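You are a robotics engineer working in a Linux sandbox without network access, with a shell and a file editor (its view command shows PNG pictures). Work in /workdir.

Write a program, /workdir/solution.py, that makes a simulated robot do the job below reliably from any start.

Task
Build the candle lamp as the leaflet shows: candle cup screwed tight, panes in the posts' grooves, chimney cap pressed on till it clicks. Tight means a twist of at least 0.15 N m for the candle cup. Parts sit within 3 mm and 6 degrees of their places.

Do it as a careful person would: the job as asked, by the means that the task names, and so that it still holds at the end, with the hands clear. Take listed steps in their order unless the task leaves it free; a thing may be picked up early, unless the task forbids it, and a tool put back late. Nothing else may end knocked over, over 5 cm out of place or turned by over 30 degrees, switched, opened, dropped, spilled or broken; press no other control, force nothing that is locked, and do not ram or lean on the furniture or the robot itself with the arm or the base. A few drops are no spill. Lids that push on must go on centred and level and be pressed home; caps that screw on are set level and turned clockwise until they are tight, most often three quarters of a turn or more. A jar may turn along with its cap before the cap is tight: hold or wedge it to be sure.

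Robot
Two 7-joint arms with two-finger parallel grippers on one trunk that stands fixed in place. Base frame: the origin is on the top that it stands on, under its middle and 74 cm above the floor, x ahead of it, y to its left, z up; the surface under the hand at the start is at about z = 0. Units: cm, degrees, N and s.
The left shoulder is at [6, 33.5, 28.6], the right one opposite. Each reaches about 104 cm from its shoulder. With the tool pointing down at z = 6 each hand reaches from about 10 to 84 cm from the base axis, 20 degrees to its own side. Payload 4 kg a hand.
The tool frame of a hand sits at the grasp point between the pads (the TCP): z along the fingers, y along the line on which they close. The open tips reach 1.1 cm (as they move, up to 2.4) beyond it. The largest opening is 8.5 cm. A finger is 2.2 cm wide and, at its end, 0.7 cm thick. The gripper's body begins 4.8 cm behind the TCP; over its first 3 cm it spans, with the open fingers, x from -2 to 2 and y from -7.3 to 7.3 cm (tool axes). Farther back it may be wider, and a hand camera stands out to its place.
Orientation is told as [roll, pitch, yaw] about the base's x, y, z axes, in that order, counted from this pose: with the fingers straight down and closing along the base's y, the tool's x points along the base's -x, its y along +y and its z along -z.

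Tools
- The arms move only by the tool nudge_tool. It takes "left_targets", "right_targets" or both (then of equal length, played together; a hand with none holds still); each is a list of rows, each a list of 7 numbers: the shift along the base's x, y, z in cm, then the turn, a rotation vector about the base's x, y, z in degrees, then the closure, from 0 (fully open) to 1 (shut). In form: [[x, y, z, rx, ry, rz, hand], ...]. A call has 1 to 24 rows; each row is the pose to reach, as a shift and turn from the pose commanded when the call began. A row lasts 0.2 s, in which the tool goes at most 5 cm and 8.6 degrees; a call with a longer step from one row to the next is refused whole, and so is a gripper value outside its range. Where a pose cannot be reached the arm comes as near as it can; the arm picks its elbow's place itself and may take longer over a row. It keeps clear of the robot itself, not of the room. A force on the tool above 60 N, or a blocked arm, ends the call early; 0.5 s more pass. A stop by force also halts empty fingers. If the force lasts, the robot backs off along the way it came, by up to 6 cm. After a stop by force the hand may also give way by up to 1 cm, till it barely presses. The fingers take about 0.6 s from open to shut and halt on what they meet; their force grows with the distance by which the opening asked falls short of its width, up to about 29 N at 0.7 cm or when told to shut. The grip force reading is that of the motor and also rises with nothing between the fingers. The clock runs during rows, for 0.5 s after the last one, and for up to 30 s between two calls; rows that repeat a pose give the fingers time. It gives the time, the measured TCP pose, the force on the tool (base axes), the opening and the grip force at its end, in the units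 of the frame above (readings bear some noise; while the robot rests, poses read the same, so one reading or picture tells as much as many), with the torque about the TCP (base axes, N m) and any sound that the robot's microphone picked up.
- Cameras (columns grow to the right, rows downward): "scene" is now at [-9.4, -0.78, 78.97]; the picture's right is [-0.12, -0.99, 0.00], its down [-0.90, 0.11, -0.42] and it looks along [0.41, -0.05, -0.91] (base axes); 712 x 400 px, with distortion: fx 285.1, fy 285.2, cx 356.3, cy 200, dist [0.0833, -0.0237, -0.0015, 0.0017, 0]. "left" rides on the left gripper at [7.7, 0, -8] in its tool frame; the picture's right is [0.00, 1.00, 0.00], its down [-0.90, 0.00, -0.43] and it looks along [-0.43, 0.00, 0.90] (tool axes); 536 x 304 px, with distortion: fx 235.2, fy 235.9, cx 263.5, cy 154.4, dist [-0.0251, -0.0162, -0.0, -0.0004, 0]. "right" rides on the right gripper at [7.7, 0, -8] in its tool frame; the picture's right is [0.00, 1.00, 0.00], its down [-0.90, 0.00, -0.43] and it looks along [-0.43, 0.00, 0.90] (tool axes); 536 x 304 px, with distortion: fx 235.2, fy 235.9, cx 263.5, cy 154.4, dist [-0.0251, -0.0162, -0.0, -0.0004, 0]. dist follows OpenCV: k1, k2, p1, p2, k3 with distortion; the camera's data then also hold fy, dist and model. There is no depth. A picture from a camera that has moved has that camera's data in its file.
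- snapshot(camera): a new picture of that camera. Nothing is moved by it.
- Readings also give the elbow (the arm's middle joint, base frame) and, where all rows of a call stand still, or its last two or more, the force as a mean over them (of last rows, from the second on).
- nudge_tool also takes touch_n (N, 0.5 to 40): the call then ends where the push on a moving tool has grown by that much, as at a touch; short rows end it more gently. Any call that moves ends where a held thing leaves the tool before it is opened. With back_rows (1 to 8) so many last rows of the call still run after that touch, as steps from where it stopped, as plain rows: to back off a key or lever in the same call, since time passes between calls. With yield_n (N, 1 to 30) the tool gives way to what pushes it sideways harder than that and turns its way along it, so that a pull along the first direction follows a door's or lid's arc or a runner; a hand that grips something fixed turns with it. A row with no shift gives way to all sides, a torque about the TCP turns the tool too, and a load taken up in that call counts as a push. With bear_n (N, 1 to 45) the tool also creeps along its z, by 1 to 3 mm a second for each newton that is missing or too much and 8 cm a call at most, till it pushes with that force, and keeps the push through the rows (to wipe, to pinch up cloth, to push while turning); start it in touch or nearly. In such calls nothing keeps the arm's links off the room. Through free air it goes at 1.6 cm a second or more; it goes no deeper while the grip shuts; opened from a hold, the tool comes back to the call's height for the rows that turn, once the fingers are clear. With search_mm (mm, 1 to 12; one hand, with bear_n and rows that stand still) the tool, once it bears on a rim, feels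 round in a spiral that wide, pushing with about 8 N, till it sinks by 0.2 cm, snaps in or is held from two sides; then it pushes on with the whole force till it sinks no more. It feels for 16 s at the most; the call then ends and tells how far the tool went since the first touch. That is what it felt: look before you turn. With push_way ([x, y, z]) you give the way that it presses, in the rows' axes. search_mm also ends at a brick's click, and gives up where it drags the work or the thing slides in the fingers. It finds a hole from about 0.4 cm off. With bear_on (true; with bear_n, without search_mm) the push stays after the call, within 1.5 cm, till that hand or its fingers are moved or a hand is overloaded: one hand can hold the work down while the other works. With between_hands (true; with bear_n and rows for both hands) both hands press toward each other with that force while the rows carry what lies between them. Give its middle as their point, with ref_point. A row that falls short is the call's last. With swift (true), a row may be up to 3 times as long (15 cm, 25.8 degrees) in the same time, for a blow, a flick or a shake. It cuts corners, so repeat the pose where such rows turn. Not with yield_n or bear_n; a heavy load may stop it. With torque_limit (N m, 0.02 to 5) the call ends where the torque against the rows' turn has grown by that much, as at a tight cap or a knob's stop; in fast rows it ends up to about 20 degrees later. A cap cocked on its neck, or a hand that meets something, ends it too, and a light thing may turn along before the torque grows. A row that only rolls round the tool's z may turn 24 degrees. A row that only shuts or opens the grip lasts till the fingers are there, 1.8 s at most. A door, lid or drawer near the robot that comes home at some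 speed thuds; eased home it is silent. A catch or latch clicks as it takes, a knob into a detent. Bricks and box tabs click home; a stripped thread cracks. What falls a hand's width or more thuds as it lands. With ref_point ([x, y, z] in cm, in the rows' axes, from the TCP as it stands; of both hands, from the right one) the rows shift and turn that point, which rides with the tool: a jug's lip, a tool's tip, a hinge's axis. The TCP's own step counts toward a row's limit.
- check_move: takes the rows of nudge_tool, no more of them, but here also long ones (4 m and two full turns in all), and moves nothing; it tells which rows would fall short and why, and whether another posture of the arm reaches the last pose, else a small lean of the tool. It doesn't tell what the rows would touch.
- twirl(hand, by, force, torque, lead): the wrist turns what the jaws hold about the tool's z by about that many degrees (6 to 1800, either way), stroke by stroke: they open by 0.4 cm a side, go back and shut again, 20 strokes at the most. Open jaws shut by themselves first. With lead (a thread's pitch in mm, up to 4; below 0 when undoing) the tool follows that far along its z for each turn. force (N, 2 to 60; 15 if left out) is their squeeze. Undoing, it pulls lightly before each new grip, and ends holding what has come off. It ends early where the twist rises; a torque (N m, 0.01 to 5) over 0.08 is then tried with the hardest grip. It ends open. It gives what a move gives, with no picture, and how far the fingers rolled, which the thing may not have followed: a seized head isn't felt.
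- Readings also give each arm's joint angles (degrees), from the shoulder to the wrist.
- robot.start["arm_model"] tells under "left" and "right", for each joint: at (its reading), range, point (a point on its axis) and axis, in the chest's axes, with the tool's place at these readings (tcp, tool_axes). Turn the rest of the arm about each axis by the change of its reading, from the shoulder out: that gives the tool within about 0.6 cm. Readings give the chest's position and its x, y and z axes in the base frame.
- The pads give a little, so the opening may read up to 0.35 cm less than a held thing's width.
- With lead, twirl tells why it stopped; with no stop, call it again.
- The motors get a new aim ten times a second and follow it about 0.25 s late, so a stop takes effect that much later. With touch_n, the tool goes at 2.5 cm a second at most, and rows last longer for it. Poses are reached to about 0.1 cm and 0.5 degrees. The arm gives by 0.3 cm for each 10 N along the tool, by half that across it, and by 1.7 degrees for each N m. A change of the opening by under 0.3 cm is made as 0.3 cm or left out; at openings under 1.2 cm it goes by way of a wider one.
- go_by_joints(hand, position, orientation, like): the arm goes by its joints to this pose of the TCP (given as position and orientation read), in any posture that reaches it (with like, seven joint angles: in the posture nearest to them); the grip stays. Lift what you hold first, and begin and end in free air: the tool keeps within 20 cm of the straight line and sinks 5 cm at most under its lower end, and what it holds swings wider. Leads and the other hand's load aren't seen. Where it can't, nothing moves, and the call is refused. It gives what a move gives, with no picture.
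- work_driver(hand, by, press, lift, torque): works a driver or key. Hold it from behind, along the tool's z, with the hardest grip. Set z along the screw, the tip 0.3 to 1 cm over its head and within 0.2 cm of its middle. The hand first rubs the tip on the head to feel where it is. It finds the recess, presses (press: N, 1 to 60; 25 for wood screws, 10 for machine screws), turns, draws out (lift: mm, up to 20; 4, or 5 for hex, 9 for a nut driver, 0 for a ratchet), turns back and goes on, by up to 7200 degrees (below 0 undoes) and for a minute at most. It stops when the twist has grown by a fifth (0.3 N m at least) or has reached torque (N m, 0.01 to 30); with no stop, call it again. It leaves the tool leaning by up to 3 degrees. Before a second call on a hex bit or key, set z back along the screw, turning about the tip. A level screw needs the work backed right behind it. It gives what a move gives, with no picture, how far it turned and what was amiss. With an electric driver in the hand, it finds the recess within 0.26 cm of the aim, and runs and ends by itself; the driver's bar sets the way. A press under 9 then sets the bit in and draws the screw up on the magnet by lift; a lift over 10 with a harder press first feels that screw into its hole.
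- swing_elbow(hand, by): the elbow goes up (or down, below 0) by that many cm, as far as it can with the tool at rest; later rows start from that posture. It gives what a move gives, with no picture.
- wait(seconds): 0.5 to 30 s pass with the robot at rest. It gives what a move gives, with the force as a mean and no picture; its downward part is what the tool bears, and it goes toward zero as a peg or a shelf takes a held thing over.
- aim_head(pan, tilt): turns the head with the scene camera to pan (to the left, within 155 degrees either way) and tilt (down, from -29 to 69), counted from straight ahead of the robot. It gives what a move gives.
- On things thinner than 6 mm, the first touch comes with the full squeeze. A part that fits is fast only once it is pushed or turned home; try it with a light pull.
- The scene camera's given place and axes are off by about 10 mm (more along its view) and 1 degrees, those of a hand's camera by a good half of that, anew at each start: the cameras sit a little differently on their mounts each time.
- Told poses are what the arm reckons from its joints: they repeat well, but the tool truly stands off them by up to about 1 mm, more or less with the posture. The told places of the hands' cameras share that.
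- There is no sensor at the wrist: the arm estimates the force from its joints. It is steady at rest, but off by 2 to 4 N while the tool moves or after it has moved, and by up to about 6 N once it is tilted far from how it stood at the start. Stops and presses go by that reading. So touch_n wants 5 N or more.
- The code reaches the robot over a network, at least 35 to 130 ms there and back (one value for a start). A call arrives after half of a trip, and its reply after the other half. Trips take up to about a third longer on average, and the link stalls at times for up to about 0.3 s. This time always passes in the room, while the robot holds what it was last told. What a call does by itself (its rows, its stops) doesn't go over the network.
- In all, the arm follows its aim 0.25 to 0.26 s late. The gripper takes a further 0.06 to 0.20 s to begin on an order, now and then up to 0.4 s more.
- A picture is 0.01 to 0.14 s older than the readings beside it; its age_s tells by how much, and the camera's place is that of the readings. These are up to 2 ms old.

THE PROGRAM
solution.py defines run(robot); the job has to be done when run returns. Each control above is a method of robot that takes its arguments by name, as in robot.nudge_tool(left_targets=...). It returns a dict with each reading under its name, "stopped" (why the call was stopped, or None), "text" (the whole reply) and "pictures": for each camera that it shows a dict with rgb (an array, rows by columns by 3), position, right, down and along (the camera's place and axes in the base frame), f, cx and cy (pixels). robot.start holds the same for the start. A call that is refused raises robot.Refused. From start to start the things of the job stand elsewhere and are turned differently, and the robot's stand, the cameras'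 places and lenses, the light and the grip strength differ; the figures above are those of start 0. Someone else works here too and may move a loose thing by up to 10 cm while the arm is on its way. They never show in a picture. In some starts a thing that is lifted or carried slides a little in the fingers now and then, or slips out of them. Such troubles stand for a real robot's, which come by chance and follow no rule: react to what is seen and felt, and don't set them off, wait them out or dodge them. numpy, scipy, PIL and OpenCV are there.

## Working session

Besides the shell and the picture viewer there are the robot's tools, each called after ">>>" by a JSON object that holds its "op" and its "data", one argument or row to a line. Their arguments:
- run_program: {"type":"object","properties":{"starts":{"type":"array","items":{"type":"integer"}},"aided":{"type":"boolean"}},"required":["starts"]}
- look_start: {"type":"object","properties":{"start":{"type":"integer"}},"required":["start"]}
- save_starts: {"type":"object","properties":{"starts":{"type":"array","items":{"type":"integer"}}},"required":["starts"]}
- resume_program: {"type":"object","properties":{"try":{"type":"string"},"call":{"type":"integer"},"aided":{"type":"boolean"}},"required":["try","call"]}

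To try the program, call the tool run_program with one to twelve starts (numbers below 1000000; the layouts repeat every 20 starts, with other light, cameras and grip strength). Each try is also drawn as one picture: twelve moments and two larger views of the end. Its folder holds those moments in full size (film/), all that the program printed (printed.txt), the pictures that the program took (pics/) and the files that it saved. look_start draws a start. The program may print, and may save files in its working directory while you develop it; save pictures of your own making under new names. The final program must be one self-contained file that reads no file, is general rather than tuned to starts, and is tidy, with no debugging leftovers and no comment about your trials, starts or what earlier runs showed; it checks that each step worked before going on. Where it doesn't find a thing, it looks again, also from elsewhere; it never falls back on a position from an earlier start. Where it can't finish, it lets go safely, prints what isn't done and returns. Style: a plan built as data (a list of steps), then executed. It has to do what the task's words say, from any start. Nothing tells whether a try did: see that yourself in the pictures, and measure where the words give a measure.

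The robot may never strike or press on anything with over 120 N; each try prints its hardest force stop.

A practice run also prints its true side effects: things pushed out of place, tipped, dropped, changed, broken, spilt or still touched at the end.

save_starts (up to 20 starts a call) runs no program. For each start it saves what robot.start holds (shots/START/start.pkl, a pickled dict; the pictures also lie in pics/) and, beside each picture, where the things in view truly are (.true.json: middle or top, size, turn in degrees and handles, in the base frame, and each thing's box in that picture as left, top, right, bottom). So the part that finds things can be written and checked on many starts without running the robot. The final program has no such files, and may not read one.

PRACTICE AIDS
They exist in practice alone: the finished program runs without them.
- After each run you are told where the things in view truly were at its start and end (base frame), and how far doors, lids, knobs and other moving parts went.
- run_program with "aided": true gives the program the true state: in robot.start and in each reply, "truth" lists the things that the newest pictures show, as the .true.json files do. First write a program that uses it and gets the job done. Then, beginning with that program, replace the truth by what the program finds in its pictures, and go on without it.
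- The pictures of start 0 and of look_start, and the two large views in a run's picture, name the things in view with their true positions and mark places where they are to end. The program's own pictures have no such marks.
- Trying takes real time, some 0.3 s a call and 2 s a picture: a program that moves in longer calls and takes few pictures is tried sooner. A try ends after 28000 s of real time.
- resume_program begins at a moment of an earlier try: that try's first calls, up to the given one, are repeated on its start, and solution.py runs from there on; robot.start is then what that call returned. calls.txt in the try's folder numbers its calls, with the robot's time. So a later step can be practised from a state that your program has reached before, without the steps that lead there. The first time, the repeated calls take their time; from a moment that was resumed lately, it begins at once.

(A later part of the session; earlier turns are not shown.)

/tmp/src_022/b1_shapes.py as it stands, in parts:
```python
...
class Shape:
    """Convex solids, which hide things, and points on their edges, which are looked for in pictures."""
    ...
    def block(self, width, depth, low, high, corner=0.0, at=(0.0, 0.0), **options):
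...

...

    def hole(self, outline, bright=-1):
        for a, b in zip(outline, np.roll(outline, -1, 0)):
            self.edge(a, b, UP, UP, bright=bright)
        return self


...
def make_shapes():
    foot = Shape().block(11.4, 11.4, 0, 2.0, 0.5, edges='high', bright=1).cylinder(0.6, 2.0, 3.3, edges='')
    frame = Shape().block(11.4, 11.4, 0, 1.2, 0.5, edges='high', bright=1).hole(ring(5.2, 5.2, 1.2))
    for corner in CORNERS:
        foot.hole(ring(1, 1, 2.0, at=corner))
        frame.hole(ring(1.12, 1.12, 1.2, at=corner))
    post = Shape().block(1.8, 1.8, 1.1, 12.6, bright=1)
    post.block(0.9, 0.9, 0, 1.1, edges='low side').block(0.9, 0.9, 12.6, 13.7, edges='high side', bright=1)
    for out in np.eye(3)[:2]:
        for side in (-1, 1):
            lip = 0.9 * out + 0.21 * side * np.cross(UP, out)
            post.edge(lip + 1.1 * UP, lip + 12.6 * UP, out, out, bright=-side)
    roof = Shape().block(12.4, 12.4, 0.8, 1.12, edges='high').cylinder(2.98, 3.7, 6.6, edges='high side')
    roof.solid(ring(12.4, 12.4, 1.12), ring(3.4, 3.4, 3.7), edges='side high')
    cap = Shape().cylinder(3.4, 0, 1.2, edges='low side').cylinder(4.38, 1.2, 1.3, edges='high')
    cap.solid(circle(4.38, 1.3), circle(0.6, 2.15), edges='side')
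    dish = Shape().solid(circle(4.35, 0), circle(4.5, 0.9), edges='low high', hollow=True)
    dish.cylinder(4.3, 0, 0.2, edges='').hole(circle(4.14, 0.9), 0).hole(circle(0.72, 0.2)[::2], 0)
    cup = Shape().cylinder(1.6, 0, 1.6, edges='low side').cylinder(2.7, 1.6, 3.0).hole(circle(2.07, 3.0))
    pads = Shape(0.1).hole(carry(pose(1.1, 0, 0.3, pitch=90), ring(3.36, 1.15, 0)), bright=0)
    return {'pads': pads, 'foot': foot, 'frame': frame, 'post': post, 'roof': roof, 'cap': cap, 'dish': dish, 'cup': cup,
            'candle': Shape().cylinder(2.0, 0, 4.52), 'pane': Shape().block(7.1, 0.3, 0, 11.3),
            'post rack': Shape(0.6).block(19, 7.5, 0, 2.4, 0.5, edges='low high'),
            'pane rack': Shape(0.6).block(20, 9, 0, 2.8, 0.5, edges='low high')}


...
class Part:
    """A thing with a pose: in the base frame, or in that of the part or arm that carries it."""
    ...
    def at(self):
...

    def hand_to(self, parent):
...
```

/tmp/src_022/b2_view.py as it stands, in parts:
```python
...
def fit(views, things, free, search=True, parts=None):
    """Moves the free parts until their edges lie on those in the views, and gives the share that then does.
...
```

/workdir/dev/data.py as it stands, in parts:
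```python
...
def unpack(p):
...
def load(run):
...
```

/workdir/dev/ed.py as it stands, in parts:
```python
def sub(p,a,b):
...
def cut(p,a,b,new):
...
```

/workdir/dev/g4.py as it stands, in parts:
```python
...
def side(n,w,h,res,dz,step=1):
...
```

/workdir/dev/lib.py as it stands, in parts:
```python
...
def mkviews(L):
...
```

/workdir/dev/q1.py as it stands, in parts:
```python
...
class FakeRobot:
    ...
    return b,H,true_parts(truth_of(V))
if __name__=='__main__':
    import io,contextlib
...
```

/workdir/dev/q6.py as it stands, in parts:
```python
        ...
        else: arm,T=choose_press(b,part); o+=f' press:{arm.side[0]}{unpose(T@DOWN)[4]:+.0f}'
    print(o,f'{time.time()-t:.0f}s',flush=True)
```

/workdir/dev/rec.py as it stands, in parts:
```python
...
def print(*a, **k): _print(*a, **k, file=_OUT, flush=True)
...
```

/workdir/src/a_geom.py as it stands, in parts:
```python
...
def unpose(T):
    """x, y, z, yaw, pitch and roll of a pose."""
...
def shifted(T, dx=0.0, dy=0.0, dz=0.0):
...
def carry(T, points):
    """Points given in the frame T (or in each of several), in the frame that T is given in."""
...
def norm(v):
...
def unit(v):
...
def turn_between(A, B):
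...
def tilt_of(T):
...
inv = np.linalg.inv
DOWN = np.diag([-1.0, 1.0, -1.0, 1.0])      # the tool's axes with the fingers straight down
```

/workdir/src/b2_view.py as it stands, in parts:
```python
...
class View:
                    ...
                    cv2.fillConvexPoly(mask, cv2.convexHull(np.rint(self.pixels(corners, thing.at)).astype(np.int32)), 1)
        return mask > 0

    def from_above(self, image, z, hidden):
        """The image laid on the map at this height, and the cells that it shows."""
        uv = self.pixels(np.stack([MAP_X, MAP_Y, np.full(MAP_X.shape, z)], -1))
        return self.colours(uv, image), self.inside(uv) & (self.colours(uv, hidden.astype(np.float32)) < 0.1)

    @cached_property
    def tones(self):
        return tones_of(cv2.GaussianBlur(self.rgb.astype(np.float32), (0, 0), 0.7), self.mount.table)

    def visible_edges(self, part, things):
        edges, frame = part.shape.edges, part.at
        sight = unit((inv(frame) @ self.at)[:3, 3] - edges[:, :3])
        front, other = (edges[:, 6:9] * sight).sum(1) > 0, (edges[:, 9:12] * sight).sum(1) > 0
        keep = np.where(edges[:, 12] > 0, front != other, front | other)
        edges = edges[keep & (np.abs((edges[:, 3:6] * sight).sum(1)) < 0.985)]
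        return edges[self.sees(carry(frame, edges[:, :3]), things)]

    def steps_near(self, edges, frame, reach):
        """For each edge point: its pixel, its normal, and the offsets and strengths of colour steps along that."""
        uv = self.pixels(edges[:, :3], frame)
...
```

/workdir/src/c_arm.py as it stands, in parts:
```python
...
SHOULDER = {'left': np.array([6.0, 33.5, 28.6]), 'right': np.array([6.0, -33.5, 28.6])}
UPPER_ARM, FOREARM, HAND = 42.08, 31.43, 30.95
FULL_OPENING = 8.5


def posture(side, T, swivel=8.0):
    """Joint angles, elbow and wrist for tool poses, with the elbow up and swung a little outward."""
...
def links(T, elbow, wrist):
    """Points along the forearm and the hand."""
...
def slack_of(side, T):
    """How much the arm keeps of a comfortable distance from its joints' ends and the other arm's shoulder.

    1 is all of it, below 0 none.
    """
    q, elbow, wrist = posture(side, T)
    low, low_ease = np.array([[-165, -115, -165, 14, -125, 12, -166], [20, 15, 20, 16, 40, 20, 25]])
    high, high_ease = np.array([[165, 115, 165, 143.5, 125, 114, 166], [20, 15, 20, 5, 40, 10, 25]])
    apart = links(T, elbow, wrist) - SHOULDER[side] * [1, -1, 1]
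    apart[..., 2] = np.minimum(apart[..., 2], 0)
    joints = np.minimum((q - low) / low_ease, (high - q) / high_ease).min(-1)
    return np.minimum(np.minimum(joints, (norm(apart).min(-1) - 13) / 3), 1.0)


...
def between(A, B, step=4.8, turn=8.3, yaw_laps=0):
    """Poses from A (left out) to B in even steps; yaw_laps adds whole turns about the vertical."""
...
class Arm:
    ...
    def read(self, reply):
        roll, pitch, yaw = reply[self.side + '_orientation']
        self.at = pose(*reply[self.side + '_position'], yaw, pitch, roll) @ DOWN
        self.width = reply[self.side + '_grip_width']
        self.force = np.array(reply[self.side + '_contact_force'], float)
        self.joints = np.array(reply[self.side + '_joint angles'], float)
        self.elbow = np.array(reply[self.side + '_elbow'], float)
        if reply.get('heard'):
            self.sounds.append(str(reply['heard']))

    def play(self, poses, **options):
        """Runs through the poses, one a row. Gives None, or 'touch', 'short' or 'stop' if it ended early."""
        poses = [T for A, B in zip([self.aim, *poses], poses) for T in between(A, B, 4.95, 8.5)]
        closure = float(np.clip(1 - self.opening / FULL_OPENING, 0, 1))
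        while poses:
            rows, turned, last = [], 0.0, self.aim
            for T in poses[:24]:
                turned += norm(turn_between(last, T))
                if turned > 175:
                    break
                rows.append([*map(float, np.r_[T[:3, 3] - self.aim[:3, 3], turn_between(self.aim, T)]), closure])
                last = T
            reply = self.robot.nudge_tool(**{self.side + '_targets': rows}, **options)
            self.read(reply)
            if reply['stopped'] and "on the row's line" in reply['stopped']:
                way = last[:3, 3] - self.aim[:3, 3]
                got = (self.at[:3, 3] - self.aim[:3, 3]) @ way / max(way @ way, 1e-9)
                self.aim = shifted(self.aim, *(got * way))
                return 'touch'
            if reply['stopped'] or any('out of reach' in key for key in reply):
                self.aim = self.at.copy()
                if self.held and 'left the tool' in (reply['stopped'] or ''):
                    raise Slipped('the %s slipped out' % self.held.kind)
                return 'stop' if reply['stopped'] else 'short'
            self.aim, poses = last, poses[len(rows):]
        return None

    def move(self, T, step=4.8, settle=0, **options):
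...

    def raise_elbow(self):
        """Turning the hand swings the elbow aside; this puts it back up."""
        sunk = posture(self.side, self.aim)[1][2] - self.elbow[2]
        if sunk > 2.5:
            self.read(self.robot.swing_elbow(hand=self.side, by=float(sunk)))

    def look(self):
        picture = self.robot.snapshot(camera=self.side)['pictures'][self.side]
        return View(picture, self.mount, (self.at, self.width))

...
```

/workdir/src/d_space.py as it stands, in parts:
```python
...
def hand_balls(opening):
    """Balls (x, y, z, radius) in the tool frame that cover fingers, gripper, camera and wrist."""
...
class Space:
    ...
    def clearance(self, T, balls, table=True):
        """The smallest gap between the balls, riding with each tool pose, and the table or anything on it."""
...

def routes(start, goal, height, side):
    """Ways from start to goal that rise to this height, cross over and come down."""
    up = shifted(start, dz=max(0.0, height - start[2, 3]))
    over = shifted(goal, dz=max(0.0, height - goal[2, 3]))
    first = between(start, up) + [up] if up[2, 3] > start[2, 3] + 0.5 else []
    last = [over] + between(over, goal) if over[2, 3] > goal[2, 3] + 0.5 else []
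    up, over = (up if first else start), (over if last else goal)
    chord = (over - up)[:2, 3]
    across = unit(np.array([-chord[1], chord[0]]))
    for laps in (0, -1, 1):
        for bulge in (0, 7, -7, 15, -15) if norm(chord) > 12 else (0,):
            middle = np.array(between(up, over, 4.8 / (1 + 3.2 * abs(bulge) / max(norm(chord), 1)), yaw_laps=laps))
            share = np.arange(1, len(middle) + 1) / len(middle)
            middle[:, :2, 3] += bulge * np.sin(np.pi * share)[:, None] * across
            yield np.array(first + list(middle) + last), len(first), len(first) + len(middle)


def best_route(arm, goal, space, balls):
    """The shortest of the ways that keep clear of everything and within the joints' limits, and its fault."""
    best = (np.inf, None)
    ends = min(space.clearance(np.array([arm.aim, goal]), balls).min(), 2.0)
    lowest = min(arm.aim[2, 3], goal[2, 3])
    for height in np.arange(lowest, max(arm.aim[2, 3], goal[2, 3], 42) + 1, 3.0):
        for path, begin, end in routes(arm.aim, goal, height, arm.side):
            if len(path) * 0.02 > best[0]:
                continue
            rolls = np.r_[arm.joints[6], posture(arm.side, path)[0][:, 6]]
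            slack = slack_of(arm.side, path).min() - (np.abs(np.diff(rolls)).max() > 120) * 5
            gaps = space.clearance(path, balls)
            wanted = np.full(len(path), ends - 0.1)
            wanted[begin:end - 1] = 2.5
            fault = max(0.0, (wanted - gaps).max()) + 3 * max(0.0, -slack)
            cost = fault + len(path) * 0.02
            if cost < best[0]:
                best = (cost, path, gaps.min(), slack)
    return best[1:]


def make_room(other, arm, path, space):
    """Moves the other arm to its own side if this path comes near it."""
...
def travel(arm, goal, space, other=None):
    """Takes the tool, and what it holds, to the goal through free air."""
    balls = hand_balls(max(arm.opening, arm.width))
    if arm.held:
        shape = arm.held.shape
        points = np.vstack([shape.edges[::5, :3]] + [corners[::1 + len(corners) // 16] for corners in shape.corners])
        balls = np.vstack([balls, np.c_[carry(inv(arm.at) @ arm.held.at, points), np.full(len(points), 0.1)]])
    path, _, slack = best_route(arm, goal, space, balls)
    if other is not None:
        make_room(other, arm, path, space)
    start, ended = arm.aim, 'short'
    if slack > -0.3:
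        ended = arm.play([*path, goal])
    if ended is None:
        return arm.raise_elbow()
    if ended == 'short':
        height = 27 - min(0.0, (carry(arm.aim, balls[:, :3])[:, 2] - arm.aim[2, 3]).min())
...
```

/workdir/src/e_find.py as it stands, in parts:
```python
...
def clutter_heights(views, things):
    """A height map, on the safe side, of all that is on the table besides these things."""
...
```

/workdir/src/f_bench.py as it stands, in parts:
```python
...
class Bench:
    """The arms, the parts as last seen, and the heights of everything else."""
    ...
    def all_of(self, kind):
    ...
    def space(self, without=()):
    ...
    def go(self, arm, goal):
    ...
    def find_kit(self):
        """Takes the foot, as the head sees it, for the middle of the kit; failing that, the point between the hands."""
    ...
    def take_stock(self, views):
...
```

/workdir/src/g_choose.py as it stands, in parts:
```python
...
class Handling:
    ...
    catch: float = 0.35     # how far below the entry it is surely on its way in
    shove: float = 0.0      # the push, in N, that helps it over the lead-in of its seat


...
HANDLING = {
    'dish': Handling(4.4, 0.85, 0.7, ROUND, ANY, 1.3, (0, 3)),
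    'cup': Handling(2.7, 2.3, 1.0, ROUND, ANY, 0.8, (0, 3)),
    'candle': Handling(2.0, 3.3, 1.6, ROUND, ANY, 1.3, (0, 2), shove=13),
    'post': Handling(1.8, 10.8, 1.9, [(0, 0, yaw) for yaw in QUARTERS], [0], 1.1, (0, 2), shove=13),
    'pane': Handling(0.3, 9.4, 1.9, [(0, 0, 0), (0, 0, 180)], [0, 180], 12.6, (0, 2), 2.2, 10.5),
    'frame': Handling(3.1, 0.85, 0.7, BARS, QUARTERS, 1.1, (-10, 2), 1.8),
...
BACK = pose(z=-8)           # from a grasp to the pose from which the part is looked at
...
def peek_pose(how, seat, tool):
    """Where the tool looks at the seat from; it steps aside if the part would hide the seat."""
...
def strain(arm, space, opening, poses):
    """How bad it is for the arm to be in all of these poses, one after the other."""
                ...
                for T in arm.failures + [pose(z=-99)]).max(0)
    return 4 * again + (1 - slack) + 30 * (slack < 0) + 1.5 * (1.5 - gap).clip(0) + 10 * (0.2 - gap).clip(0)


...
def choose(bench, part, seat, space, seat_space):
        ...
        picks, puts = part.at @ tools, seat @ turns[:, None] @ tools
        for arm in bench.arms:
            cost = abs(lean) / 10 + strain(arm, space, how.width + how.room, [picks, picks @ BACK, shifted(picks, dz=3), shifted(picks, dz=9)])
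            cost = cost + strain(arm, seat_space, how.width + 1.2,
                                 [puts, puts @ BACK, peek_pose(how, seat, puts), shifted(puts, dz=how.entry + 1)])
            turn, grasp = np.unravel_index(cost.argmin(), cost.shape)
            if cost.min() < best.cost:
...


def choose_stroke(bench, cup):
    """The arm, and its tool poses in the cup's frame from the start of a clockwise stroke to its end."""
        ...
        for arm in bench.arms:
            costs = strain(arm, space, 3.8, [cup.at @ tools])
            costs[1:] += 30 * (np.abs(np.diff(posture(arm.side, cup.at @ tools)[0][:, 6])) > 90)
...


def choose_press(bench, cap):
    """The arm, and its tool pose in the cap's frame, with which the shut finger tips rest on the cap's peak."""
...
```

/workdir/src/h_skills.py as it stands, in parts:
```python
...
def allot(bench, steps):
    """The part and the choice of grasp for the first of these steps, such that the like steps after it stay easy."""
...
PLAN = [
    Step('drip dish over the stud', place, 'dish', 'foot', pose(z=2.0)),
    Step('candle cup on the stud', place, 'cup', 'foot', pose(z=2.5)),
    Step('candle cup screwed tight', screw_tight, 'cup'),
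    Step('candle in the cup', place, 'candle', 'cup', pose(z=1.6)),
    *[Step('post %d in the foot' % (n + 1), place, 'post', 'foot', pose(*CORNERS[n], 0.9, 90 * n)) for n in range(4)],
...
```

```bash
cd /workdir/dev && cp -r ../src /tmp/src_024 && python3 - <<'EOF'
from ed import *
# ---- shapes
sub('b1_shapes.py',"""    roof = Shape().block(12.4""","""    ends = Shape(0.8).block(1.8, 1.8, 1.1, 12.6, edges='side')      # a post with the weight on its ends' edges
    ends.spacing = 0.15
    ends.block(1.8, 1.8, 1.1, 12.6, edges='low high').block(0.9, 0.9, 12.6, 13.7, edges='high side')
    roof = Shape().block(12.4""")
sub('b1_shapes.py',"""    return {'pads': pads, 'foot': foot, 'frame': frame, 'post': post, 'roof': roof, 'cap': cap, 'dish': dish, 'cup': cup,
            'candle'""","""    return {'pads': pads, 'foot': foot, 'frame': frame, 'post': post, 'post ends': ends, 'roof': roof, 'cap': cap,
            'dish': dish, 'cup': cup, 'candle'""")
open('/workdir/src/b2_view.py','a').write('''

def fit_from(starts, view, things, part, doubt, enough=1.0, parts=None):
    """Fits one part from each of these changes of its pose, the likeliest first, and keeps the best outcome."""
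    first, best = part.local, (-1.0, None)
    for number, start in enumerate(starts):
        if best[0] < enough:
            part.local = first @ start
            share = fit([view], things, {part: doubt}, parts=parts) - 0.03 * (number > 0)
            best = max(best, (share, part.local), key=lambda outcome: outcome[0])
    share, part.local = best
    return share
''')
# ---- arm
sub('c_arm.py',"""    apart = links(T, elbow, wrist) - SHOULDER[side] * [1, -1, 1]
    apart[..., 2] = np.minimum(apart[..., 2], 0)
    joints = np.minimum((q - low) / low_ease, (high - q) / high_ease).min(-1)
    return np.minimum(np.minimum(joints, (norm(apart).min(-1) - 13) / 3), 1.0)""",
"""    apart = np.concatenate([links(T, elbow, wrist), carry(T, CAMERA)], -2) - SHOULDER[side] * [1, -1, 1]
    apart[..., 2] = np.minimum(apart[..., 2] + 6, 0)
    joints = np.minimum((q - low) / low_ease, (high - q) / high_ease).min(-1)
    return np.minimum(np.minimum(joints, (norm(apart).min(-1) - 13) / 3), 1.0)""")
sub('c_arm.py',"FULL_OPENING = 8.5\n","FULL_OPENING = 8.5\nCAMERA = np.array([[6.3, 0.0, -10.0]])       # the middle of a hand's camera and its bracket, in the tool frame\n")
sub('c_arm.py',"""        self.joints = np""","""        self.twist = reply[self.side + '_wrist_torque'][2]
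        self.joints = np""")
sub('c_arm.py',"""                self.aim = shifted(self.aim, *(got * way))
                return""","""                self.aim = shifted(self.aim, *(got * way))
                if norm((self.at - self.aim)[:3, 3]) > 0.25:        # the hand has given way
                    self.aim = self.at.copy()
                return""")
sub('c_arm.py',"""    def raise_elbow(self):""","""    def true_up(self):
        \"\"\"In free air: makes up for any gap between the pose commanded and the one that the arm rests in.\"\"\"
        goal = self.aim
        for rested in (False, True):
            if norm((self.at - goal)[:3, 3]) > 0.2 or norm(turn_between(self.at, goal)) > 0.8:
                print('   true up', rested, (self.at - goal)[:3, 3], turn_between(self.at, goal)) #DEV
                self.aim = self.at.copy() if rested else goal
                self.move(goal)

    def raise_elbow(self):""")
sub('d_space.py',"""    if ended is None:
        return arm.raise_elbow()""","""    if ended is None:
        arm.raise_elbow()
        return arm.true_up()""")
# ---- choose
sub('g_choose.py',"""    shove: float = 0.0      # the push, in N, that helps it over the lead-in of its seat
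""","")
sub('g_choose.py',"1.3, (0, 2), shove=13)","1.3, (0, 2))")
sub('g_choose.py',"1.1, (0, 2), shove=13)","1.1, (0, 3.2))")
sub('g_choose.py',"12.6, (0, 2), 2.2","12.6, (0, 3.2), 2.2")
sub('g_choose.py',"""    return 4 * again + (1 - slack)""","""    stretch = (norm(poses[0][..., :2, 3] - SHOULDER[arm.side][:2]) - 62).clip(0) / 15
    return 4 * again + stretch + (1 - slack)""")
sub('g_choose.py',"costs = strain(arm, space, 3.8, [cup.at @ tools])","costs = strain(arm, space, 3.8, [cup.at @ tools, cup.at @ tools @ BACK, shifted(cup.at @ tools, dz=12)])")
EOF
cat > q16.py <<'EOF'
"""offline planner over all layouts incl. routes:  q16.py [layouts] """
from q1 import *
import io,contextlib,os,glob
def run_of(l):
    return sorted(d.split('/')[-1] for d in glob.glob('/workdir/runs/02[2-9]_start*')+glob.glob('/workdir/runs/017_start*') if int(d.split('start')[1])%20==l and d.split('/')[-1][:3] not in('023','025'))[-1]
def bench_of(l):
    L=load(run_of(l)); st=dict(L[0]['reply']); b=Bench(FakeRobot(st)); f=f'/tmp/lay{l}.pkl'
    if not os.path.exists(f):
        with contextlib.redirect_stdout(io.StringIO()):
            st['pictures']={k:unpack(p) for k,p in st['pictures'].items()}; b.find_kit(); V,M=mkviews(L); H=[v for v in V if v.cam!='scene' and v.i>0 and not v.tag]
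            for v in H: v.mount=b.arms[v.cam=='right'].mount
            b.take_stock(H); b.clutter=clutter_heights(H,b.things)
        ix={id(t):i for i,t in enumerate(b.things)}
        pickle.dump(dict(things=[(t.kind,t.local,ix.get(id(t.parent))) for t in b.things],clutter=b.clutter),open(f,'wb'))
    d=pickle.load(open(f,'rb')); b.things=[Part(k,l) for k,l,_ in d['things']]
    for t,(_,_,p) in zip(b.things,d['things']): t.parent=None if p is None else b.things[p]
    b.clutter=d['clutter']; return b
def setarm(a,T): a.aim=a.at=T; a.joints=posture(a.side,T)[0]
NOTE=[]
def travel(arm, goal, space, other=None):
    balls = hand_balls(arm.opening)
    if arm.held:
        shape = arm.held.shape
        points = np.vstack([shape.edges[::5, :3]] + [corners[::1 + len(corners) // 16] for corners in shape.corners])
        balls = np.vstack([balls, np.c_[carry(inv(arm.at) @ arm.held.at, points), np.full(len(points), 0.1)]])
    path, gap, slack = best_route(arm, goal, space, balls)
    if other is not None: make_room(other, arm, path, space)
    if slack<-.05: NOTE.append(f'[slack{slack:.1f}]')
    if gap<0.1: NOTE.append(f'[gap{gap:.1f}]')
    setarm(arm,goal)
def simulate(b):
    o=''
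    for i,st in enumerate(PLAN):
        if st.action is place:
            part,c=allot(b,PLAN[i:]); base=b.all_of(st.base)[0]; a=c.arm; how=HANDLING[part.kind]
            o+=f" {st.kind[:2]}:{a.side[0]}{unpose(c.grasp@DOWN)[4]:+.0f}/{c.cost:.1f}".replace('+0/','/').replace('-0/','/')
            a.opening=how.width+how.room; b.go(a,part.at@c.grasp@BACK); setarm(a,part.at@c.grasp); part.hand_to(a); a.held=part; a.opening=how.width
            setarm(a,shifted(a.at,dz=3)); seat=base.at@st.seat@c.turn; b.go(a,peek_pose(how,seat,seat@c.grasp)); setarm(a,seat@c.grasp@BACK); a.held=None
            part.parent,part.local=base,st.seat@c.turn
        elif st.kind=='cup':
            a,S=choose_stroke(b,part); o+=f' scr:{a.side[0]}{len(S)}/{tilt_of(S[0]@DOWN):.0f}'; a.opening=3.8; b.go(a,part.at@S[0]@BACK); setarm(a,part.at@S[8 if len(S)>8 else -1]@BACK)
        else: a,T=choose_press(b,part); o+=f' pr:{a.side[0]}{unpose(T@DOWN)[4]:+.0f}'; a.opening=0; b.go(a,part.at@T@BACK)
        o+=''.join(NOTE); NOTE.clear()
    return o
import lib; lib.travel=travel
if __name__=='__main__':
  for l in map(int,sys.argv[1:]):
    t=time.time(); print(f'{l:2d}',simulate(bench_of(l)),f'{time.time()-t:.0f}s',flush=True)
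EOF
(OMP_NUM_THREADS=1 python3 q16.py 0 1 2 3 4 5 6 7 8 9 > /tmp/qa.txt 2>&1 &); OMP_NUM_THREADS=1 timeout 560 python3 q16.py 10 11 12 13 14 15 16 17 18 19; cat /tmp/qa.txt
```

```text
10  di:r+8/1.7 cu:r/1.1 scr:r22/0 ca:r-8/18.3[gap-0.8][gap-0.2] po:r-32/5.2 po:r/0.0 po:r-8/1.0 po:l/1.1 pa:r/4.5 pa:r/1.8 pa:r/0.4 pa:r-16/2.9 fr:r-16/2.2 ro:r/0.0 ca:r/0.5 pr:r+0 19s
11  di:r-16/2.2 cu:r-24/3.7 scr:r22/0 ca:r/0.4 po:r/0.0 po:r/0.7 po:r-8/0.8 po:r/0.0 pa:r/4.2 pa:r/3.0 pa:r/0.0 pa:r/0.0 fr:r/0.7[gap-0.3] ro:r/0.1[gap0.1] ca:r-40/6.7 pr:r+0 20s
12  di:l/0.0 cu:l/0.0 scr:l22/0 ca:r/0.2 po:l/0.0 po:l/0.0 po:l/0.0 po:l/0.0 pa:l/4.4 pa:l/0.0 pa:r/4.2 pa:l/0.0 fr:l/0.3 ro:r/0.0 ca:l/0.5 pr:l+0 19s
13  di:r-8/1.6 cu:r-8/1.2 scr:r22/0 ca:r/1.2 po:r/0.0 po:r-16/2.2 po:r/0.0 po:r-8/0.8 pa:r/1.2 pa:r/1.8 pa:r/4.2 pa:r/0.0 fr:r/0.7 ro:r/0.0 ca:r-32/3.2 pr:r+0 19s
14  di:l/1.0[slack-0.5] cu:r/0.4 scr:l22/0 ca:l/0.0 po:l/0.0 po:l/0.0 po:l/0.0 po:l/0.0 pa:l/4.3 pa:l/0.0 pa:l/1.6 pa:l/0.0 fr:l/0.0 ro:l/0.3 ca:r/0.0 pr:r+0 18s
15  di:r/0.5 cu:r/0.1 scr:l22/0 ca:l/0.1 po:l/0.0 po:l/0.0 po:l/0.0 po:l/0.0 pa:l/1.4 pa:l/1.8 pa:l/4.3 pa:l/0.0 fr:l/0.0 ro:l/0.1 ca:l/0.0 pr:l+0 26s
16  di:l/0.0 cu:l/0.0 scr:l16/0 ca:l/2.5 po:l/0.0 po:l/0.0 po:l/0.0 po:l/0.0 pa:l/1.7 pa:r-8/2.8 pa:l/0.0 pa:r/17.8 fr:l/0.0 ro:r/0.2 ca:r/0.0 pr:r+0 18s
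17  di:l/0.0 cu:l/0.0 scr:l22/0 ca:l+16/10.1[gap-0.2] po:l/0.0 po:l/0.0 po:l/0.0 po:l/0.0 pa:l/4.3 pa:l/4.1 pa:r-16/4.2 pa:l/0.2 fr:l/0.7 ro:r/0.0 ca:r/0.0 pr:r+0 18s
18  di:r+8/1.7 cu:r-8/1.5 scr:r11/8 ca:r-8/1.1 po:r-32/5.5 po:r/0.0 po:r-8/1.2 po:l+8/2.2[slack-0.8] pa:r/4.9 pa:r/4.2 pa:r-8/2.6 pa:r-24/3.5 fr:r/0.7 ro:r/0.0 ca:r-24/3.0 pr:r+0 17s
19  di:l/2.7 cu:l-8/1.0 scr:l22/0 ca:l/0.7 po:l-8/1.0 po:l/0.0 po:l/0.0 po:l/0.3 pa:l/4.5 pa:l/1.7 pa:l/0.1 pa:l-24/3.3 fr:l-24/2.7 ro:l/0.0 ca:l-32/3.6 pr:l+0 18s
 0  di:l-8/1.0 cu:l/0.0 scr:l22/0 ca:l/0.0 po:l/0.0 po:l/0.0 po:l/0.0 po:l/0.0 pa:l/1.4 pa:r/3.8 pa:r/0.4 pa:r/0.4 fr:l/0.0 ro:r/0.0 ca:r-24/3.1 pr:r+0 19s
 1  di:l/0.1[slack-0.4] cu:l+16/3.5 scr:r22/0 ca:l/0.0 po:l/0.0 po:l/0.0 po:l/0.0 po:l/0.0 pa:l/4.4 pa:l/0.0 pa:l/1.6 pa:l/0.0 fr:l/0.0 ro:l/0.2 ca:l-8/6.9 pr:l+0 20s
 2  di:r-8/1.0[slack-0.2] cu:r-16/1.6 scr:l22/0 ca:l/0.0 po:l/0.0 po:l/0.0 po:l/0.0 po:l/0.0 pa:l/4.5 pa:l/0.1 pa:r-32/9.2 pa:l/0.0 fr:l/0.0 ro:l/0.2 ca:r-16/4.1 pr:r+0 20s
 3  di:l/0.0 cu:l/0.0 scr:l22/0 ca:r/0.0 po:l/0.0 po:l/0.0 po:l/0.0 po:l/0.0 pa:r/4.3 pa:r/0.0 pa:l/1.7 pa:l/0.0 fr:l/1.8 ro:l/0.0 ca:l/0.0 pr:l+0 19s
 4  di:r/0.3 cu:r/0.6 scr:l22/0 ca:l/0.0 po:l/0.0 po:l/0.0 po:l/0.0 po:l/0.0 pa:l/3.7 pa:r-8/5.8 pa:l/0.0 pa:l/0.0 fr:l/0.0 ro:r/0.2 ca:r-8/6.6[gap-0.1] pr:r+0 19s
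 5  di:r/1.5[slack-0.9] cu:l/0.6 scr:l22/0 ca:r/0.0 po:l/0.0 po:r/0.0 po:l/0.0 po:r/0.1 pa:l/4.5 pa:l/0.0 pa:l/1.7 pa:l/0.0 fr:l/0.0 ro:l/0.3 ca:r/0.0 pr:r+0 17s
 6  di:l/0.0 cu:l/0.0 scr:l22/0 ca:l/1.2 po:l/0.0 po:l/0.0 po:l/0.0 po:l/0.7 pa:l/1.1 pa:l/4.6 pa:r/0.0 pa:l/0.7 fr:l/0.5[gap-1.1] ro:r/0.0 ca:l/0.4 pr:l+0 18s
 7  di:l/0.0 cu:l-8/0.8 scr:l22/0 ca:r/1.2 po:l/0.0 po:l/0.0 po:l/0.0 po:l/0.0 pa:r/4.6 pa:l/0.2 pa:r/1.8 pa:r/0.2 fr:l/0.2 ro:r/0.0 ca:r-8/0.8 pr:r+0 18s
 8  di:r/0.3 cu:l-8/0.8 scr:l22/0 ca:l/0.1 po:l/0.0 po:l/0.0 po:l/0.0 po:l/0.0 pa:l/1.7 pa:l/4.3 pa:l/1.7 pa:r/0.0 fr:l/0.7 ro:r/0.0 ca:l/0.0 pr:l+0 18s
 9  di:l/0.0 cu:l/0.0 scr:l22/0 ca:l/0.0 po:l/0.0 po:l/0.0 po:l/0.0 po:l/0.0 pa:l/1.6 pa:r/1.8 pa:l/4.4 pa:l/0.0 fr:l/0.4 ro:r/0.0 ca:l/0.9 pr:l+0 18s
```

```bash
cd /workdir/dev && cat > q17.py <<'EOF'
import q16
from q16 import *
old=q16.best_route
def br(arm,goal,space,balls):
    path,gap,slack=old(arm,goal,space,balls)
    if slack<-.05 or gap<.1:
        s=slack_of(arm.side,path); i=s.argmin(); g=space.clearance(path,balls)
        print(' leg',arm.side,arm.held and arm.held.kind,unpose(arm.aim@DOWN).round(0),'->',unpose(goal@DOWN).round(0),'n',len(path),'worst slack',i,s[i].round(2),unpose(path[i]@DOWN).round(0),posture(arm.side,path[i])[0].round(0),'gap',g.argmin(),g.min().round(2),'ends',space.clearance(np.array([arm.aim,goal]),balls).round(2))
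    return path,gap,slack
q16.best_route=br
for l in map(int,sys.argv[1:]): print(l,simulate(bench_of(l)))
EOF
(OMP_NUM_THREADS=1 python3 q17.py 18 14 11 > /tmp/qa.txt 2>&1 &); OMP_NUM_THREADS=1 python3 q17.py 5 6 1; sleep 5; cat /tmp/qa.txt
```

```text
 leg right dish [22. 35.  5. 60.  0.  0.] -> [ 32.  11.   9. 143.   0.   0.] n 44 worst slack 2 -0.88 [22. 35. 19. 60.  0.  0.] [ 77.  73.  90.   0. -90. 107. 163.] gap 9 2.74 ends [2.71 2.9 ]
5  di:r/1.5[slack-0.9] cu:l/0.6 scr:l22/0 ca:r/0.0 po:l/0.0 po:r/0.0 po:l/0.0 po:r/0.1 pa:l/4.5 pa:l/0.0 pa:l/1.7 pa:l/0.0 fr:l/0.0 ro:l/0.3 ca:r/0.0 pr:r+0
 leg left frame [ 21. -31.   5. 167.   0.   0.] -> [ 8. -8. 19.  1.  0.  0.] n 30 worst slack 4 0.43 [ 21. -31.  26. 167.   0.   0.] [ 75.  58.  -9.  21.   7. 102. -66.] gap 28 -1.1 ends [ 2.65 -1.1 ]
6  di:l/0.0 cu:l/0.0 scr:l22/0 ca:l/1.2 po:l/0.0 po:l/0.0 po:l/0.0 po:l/0.7 pa:l/1.1 pa:l/4.6 pa:r/0.0 pa:l/0.7 fr:l/0.5[gap-1.1] ro:r/0.0 ca:l/0.4 pr:l+0
 leg left None [47. 42. 29.  0.  0.  0.] -> [43.  9. 10. 40.  0.  0.] n 47 worst slack 0 -0.37 [47. 42. 31.  0.  0.  0.] [ -28.   16.  -23.   87.    6.   78. -175.] gap 3 2.68 ends [0.87 4.35]
1  di:l/0.1[slack-0.4] cu:l+16/3.5 scr:r22/0 ca:l/0.0 po:l/0.0 po:l/0.0 po:l/0.0 po:l/0.0 pa:l/4.4 pa:l/0.0 pa:l/1.6 pa:l/0.0 fr:l/0.0 ro:l/0.2 ca:l-8/6.9 pr:l+0
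 leg left post [ 18. -23.  16.  -2.   8.   0.] -> [ 22. -33.  17.  94.   8.   0.] n 21 worst slack 8 -0.82 [ 19. -26.  31.  30.   8.  -0.] [ 70.  43. -10.  44.  -1.  91.  73.] gap 20 2.96 ends [1.7  2.96]
18  di:r+8/1.7 cu:r-8/1.5 scr:r11/8 ca:r-8/1.1 po:r-32/5.5 po:r/0.0 po:r-8/1.2 po:l+8/2.2[slack-0.8] pa:r/4.9 pa:r/4.2 pa:r-8/2.6 pa:r-24/3.5 fr:r/0.7 ro:r/0.0 ca:r-24/3.0 pr:r+0
 leg left None [48. 40. 29. -0.  0.  0.] -> [45. 14. 10. 40.  0.  0.] n 47 worst slack 0 -0.46 [48. 40. 31. -0.  0.  0.] [ -24.   18.  -21.   86.    6.   78. -177.] gap 46 1.46 ends [0.61 1.46]
14  di:l/1.0[slack-0.5] cu:r/0.4 scr:l22/0 ca:l/0.0 po:l/0.0 po:l/0.0 po:l/0.0 po:l/0.0 pa:l/4.3 pa:l/0.0 pa:l/1.6 pa:l/0.0 fr:l/0.0 ro:l/0.3 ca:r/0.0 pr:r+0
 leg right frame [ 13. -65.   5.  42.   0.   0.] -> [ 42. -40.  19. -98.   0.   0.] n 34 worst slack 8 0.46 [ 15. -59.  23.  75.   0.   0.] [-156.    6.  -91.  121.    7.   59.  -44.] gap 33 -0.3 ends [ 2.9 -0.3]
 leg right roof [ 38. -14.   9. 141.   0.   0.] -> [ 45. -31.  23. -48.   0.   0.] n 28 worst slack 0 1.0 [ 38. -14.  14. 141.   0.   0.] [ 16.  23. -19. 115.  11.  44. -81.] gap 27 0.1 ends [2.08 0.1 ]
11  di:r-16/2.2 cu:r-24/3.7 scr:r22/0 ca:r/0.4 po:r/0.0 po:r/0.7 po:r-8/0.8 po:r/0.0 pa:r/4.2 pa:r/3.0 pa:r/0.0 pa:r/0.0 fr:r/0.7[gap-0.3] ro:r/0.1[gap0.1] ca:r-40/6.7 pr:r+0
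```

```bash
cd /workdir/dev && python3 - <<'EOF'
from ed import *
sub('b1_shapes.py',"""    def hole(self, outline, bright=-1):""","""    @cached_property
    def balls(self):
        \"\"\"Small balls (x, y, z, radius) spread over the edges.\"\"\"
        points = np.vstack([self.edges[::5, :3]] + [corners[::1 + len(corners) // 16] for corners in self.corners])
        return np.c_[points, np.full(len(points), 0.1)]

    def hole(self, outline, bright=-1):""")
cut('d_space.py',"        shape = arm.held.shape\n","    path, _, slack","""        load = arm.held.shape.balls
        balls = np.vstack([balls, np.c_[carry(inv(arm.at) @ arm.held.at, load[:, :3]), load[:, 3]]])
""")
cut('d_space.py',"def routes(","def best_route(",'''def routes(start, goal, height, side):
    """Ways from start to goal that rise to this height, cross over and come down.

    At the end of its reach the arm cannot rise far, so there some of the ways slant toward its shoulder.
    """
    inward = [SHOULDER[side][:2] - T[:2, 3] for T in (start, goal)]
    for slant in (0, 0.5) if max(map(norm, inward)) > 62 else (0,):
        up, over = (shifted(T, *(unit(way) * slant * rise * (norm(way) > 62)), rise) if rise > 0.5 else T
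                    for T, way in zip((start, goal), inward) for rise in [height - T[2, 3]])
        first = [] if up is start else between(start, up) + [up]
        last = [] if over is goal else [over] + between(over, goal)
        chord = (over - up)[:2, 3]
        across = unit(np.array([-chord[1], chord[0]]))
        for laps in (0, -1, 1):
            for bulge in (0, 7, -7, 15, -15) if norm(chord) > 4 else (0,):
                middle = np.array(between(up, over, 4.8 / (1 + 3.2 * abs(bulge) / max(norm(chord), 1)), yaw_laps=laps))
                share = np.arange(1, len(middle) + 1) / len(middle)
                middle[:, :2, 3] += bulge * np.sin(np.pi * share)[:, None] * across
                yield np.array(first + list(middle) + last), len(first), len(first) + len(middle)


''')
cut('g_choose.py',"        for arm in bench.arms:\n            cost = abs(lean) / 10 + strain(arm, space, how.width","            turn, grasp =","""        peeks = peek_pose(how, seat, puts)
        extra = abs(lean) / 10 + 4 * (1.0 - seat_space.clearance(peeks @ inv(tools), part.shape.balls)).clip(0)
        for arm in bench.arms:
            cost = (extra + strain(arm, space, how.width + how.room, [picks, picks @ BACK, shifted(picks, dz=3), shifted(picks, dz=9)])
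                    + strain(arm, seat_space, how.width + 1.2, [puts, puts @ BACK, peeks, shifted(puts, dz=how.entry + 1)]))
""")
s=open('q16.py').read()
i=s.index("        shape = arm.held.shape"); j=s.index("    path, gap, slack")
open('q16.py','w').write(s[:i]+"        load=arm.held.shape.balls; balls = np.vstack([balls, np.c_[carry(inv(arm.at) @ arm.held.at, load[:, :3]), load[:, 3]]])\n"+s[j:])
EOF
(OMP_NUM_THREADS=1 python3 q17.py 18 14 11 10 > /tmp/qa.txt 2>&1 &); time OMP_NUM_THREADS=1 python3 q17.py 5 6 1 13; sleep 5; cat /tmp/qa.txt
```

```text
5  di:r/1.5 cu:l/0.6 scr:l22/0 ca:r/0.0 po:l/0.0 po:r/0.0 po:l/0.0 po:r/0.1 pa:l/4.5 pa:l/0.0 pa:l/1.7 pa:l/0.0 fr:l/0.0 ro:l/0.3 ca:r/0.0 pr:r+0
6  di:l/0.0 cu:l/0.0 scr:l22/0 ca:l/1.2 po:l/0.0 po:l/0.0 po:l/0.0 po:l/0.7 pa:l/1.1 pa:l/4.6 pa:r/0.0 pa:l/0.7 fr:l/1.1 ro:r/0.0 ca:l/0.4 pr:l+0
 leg left None [47. 42. 29.  0.  0.  0.] -> [43.  9. 10. 40.  0.  0.] n 47 worst slack 0 -0.37 [47. 42. 31.  0.  0.  0.] [ -28.   16.  -23.   87.    6.   78. -175.] gap 3 2.68 ends [0.87 4.35]
1  di:l/0.1[slack-0.4] cu:l+16/3.5 scr:r22/0 ca:l/0.0 po:l/0.0 po:l/0.0 po:l/0.0 po:l/0.0 pa:l/4.4 pa:l/0.0 pa:l/1.6 pa:l/0.0 fr:l/0.0 ro:l/0.2 ca:l-8/6.9 pr:l+0
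13  di:r-8/1.6 cu:r-8/1.2 scr:r22/0 ca:r/1.2 po:r/0.0 po:r-16/2.2 po:r/0.0 po:r-8/0.8 pa:r/1.2 pa:r/1.8 pa:r/4.2 pa:r/0.0 fr:r/0.7 ro:r/0.0 ca:r-32/3.2 pr:r+0
18  di:r+8/1.7 cu:r-8/1.5 scr:r11/8 ca:r-8/1.1 po:r-32/5.5 po:r/0.0 po:r-8/1.2 po:l+8/2.2 pa:r/4.9 pa:r/4.2 pa:r-8/2.6 pa:r-24/3.5 fr:r/0.7 ro:r/0.0 ca:r-24/3.0 pr:r+0
 leg left None [48. 40. 29. -0.  0.  0.] -> [45. 14. 10. 40.  0.  0.] n 47 worst slack 0 -0.46 [48. 40. 31. -0.  0.  0.] [ -24.   18.  -21.   86.    6.   78. -177.] gap 46 1.46 ends [0.61 1.46]
14  di:l/1.0[slack-0.5] cu:r/0.4 scr:l22/0 ca:l/0.0 po:l/0.0 po:l/0.0 po:l/0.0 po:l/0.0 pa:l/4.3 pa:l/0.0 pa:l/1.6 pa:l/0.0 fr:l/0.0 ro:l/0.3 ca:r/0.0 pr:r+0
11  di:r-16/2.2 cu:r-24/3.7 scr:r22/0 ca:r/0.4 po:r/0.0 po:r/0.7 po:r-8/0.8 po:r/0.0 pa:r/4.2 pa:r/3.0 pa:r/0.0 pa:r/0.0 fr:r/0.7 ro:r/0.1 ca:r-40/6.7 pr:r+0
 leg right None [  30.  -37.   14. -143.    0.    0.] -> [ 54. -11.  12. -40.  -8.  -0.] n 19 worst slack 0 1.0 [  30.  -37.   18. -143.    0.    0.] [-73.   7. -71. 132.   9.  46.  34.] gap 18 -0.75 ends [ 6.28 -0.75]
 leg right candle [ 55. -11.   7. -40.  -8.  -0.] -> [ 30. -37.  12. 173.  -8.   0.] n 27 worst slack 0 1.0 [ 55. -11.  11. -40.  -8.   0.] [ 22.  40. -12.  88.  20.  51.  97.] gap 0 -0.25 ends [-0.35  1.8 ]
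10  di:r+8/1.7 cu:r/1.1 scr:r22/0 ca:r-8/18.3[gap-0.8][gap-0.2] po:r-32/5.2 po:r/0.0 po:r-8/1.0 po:l/1.1 pa:r/4.5 pa:r/1.8 pa:r/0.4 pa:r-16/2.9 fr:r-16/2.2 ro:r/0.0 ca:r/0.5 pr:r+0
real	0m27.001s
user	0m25.907s
sys	0m0.738s
```

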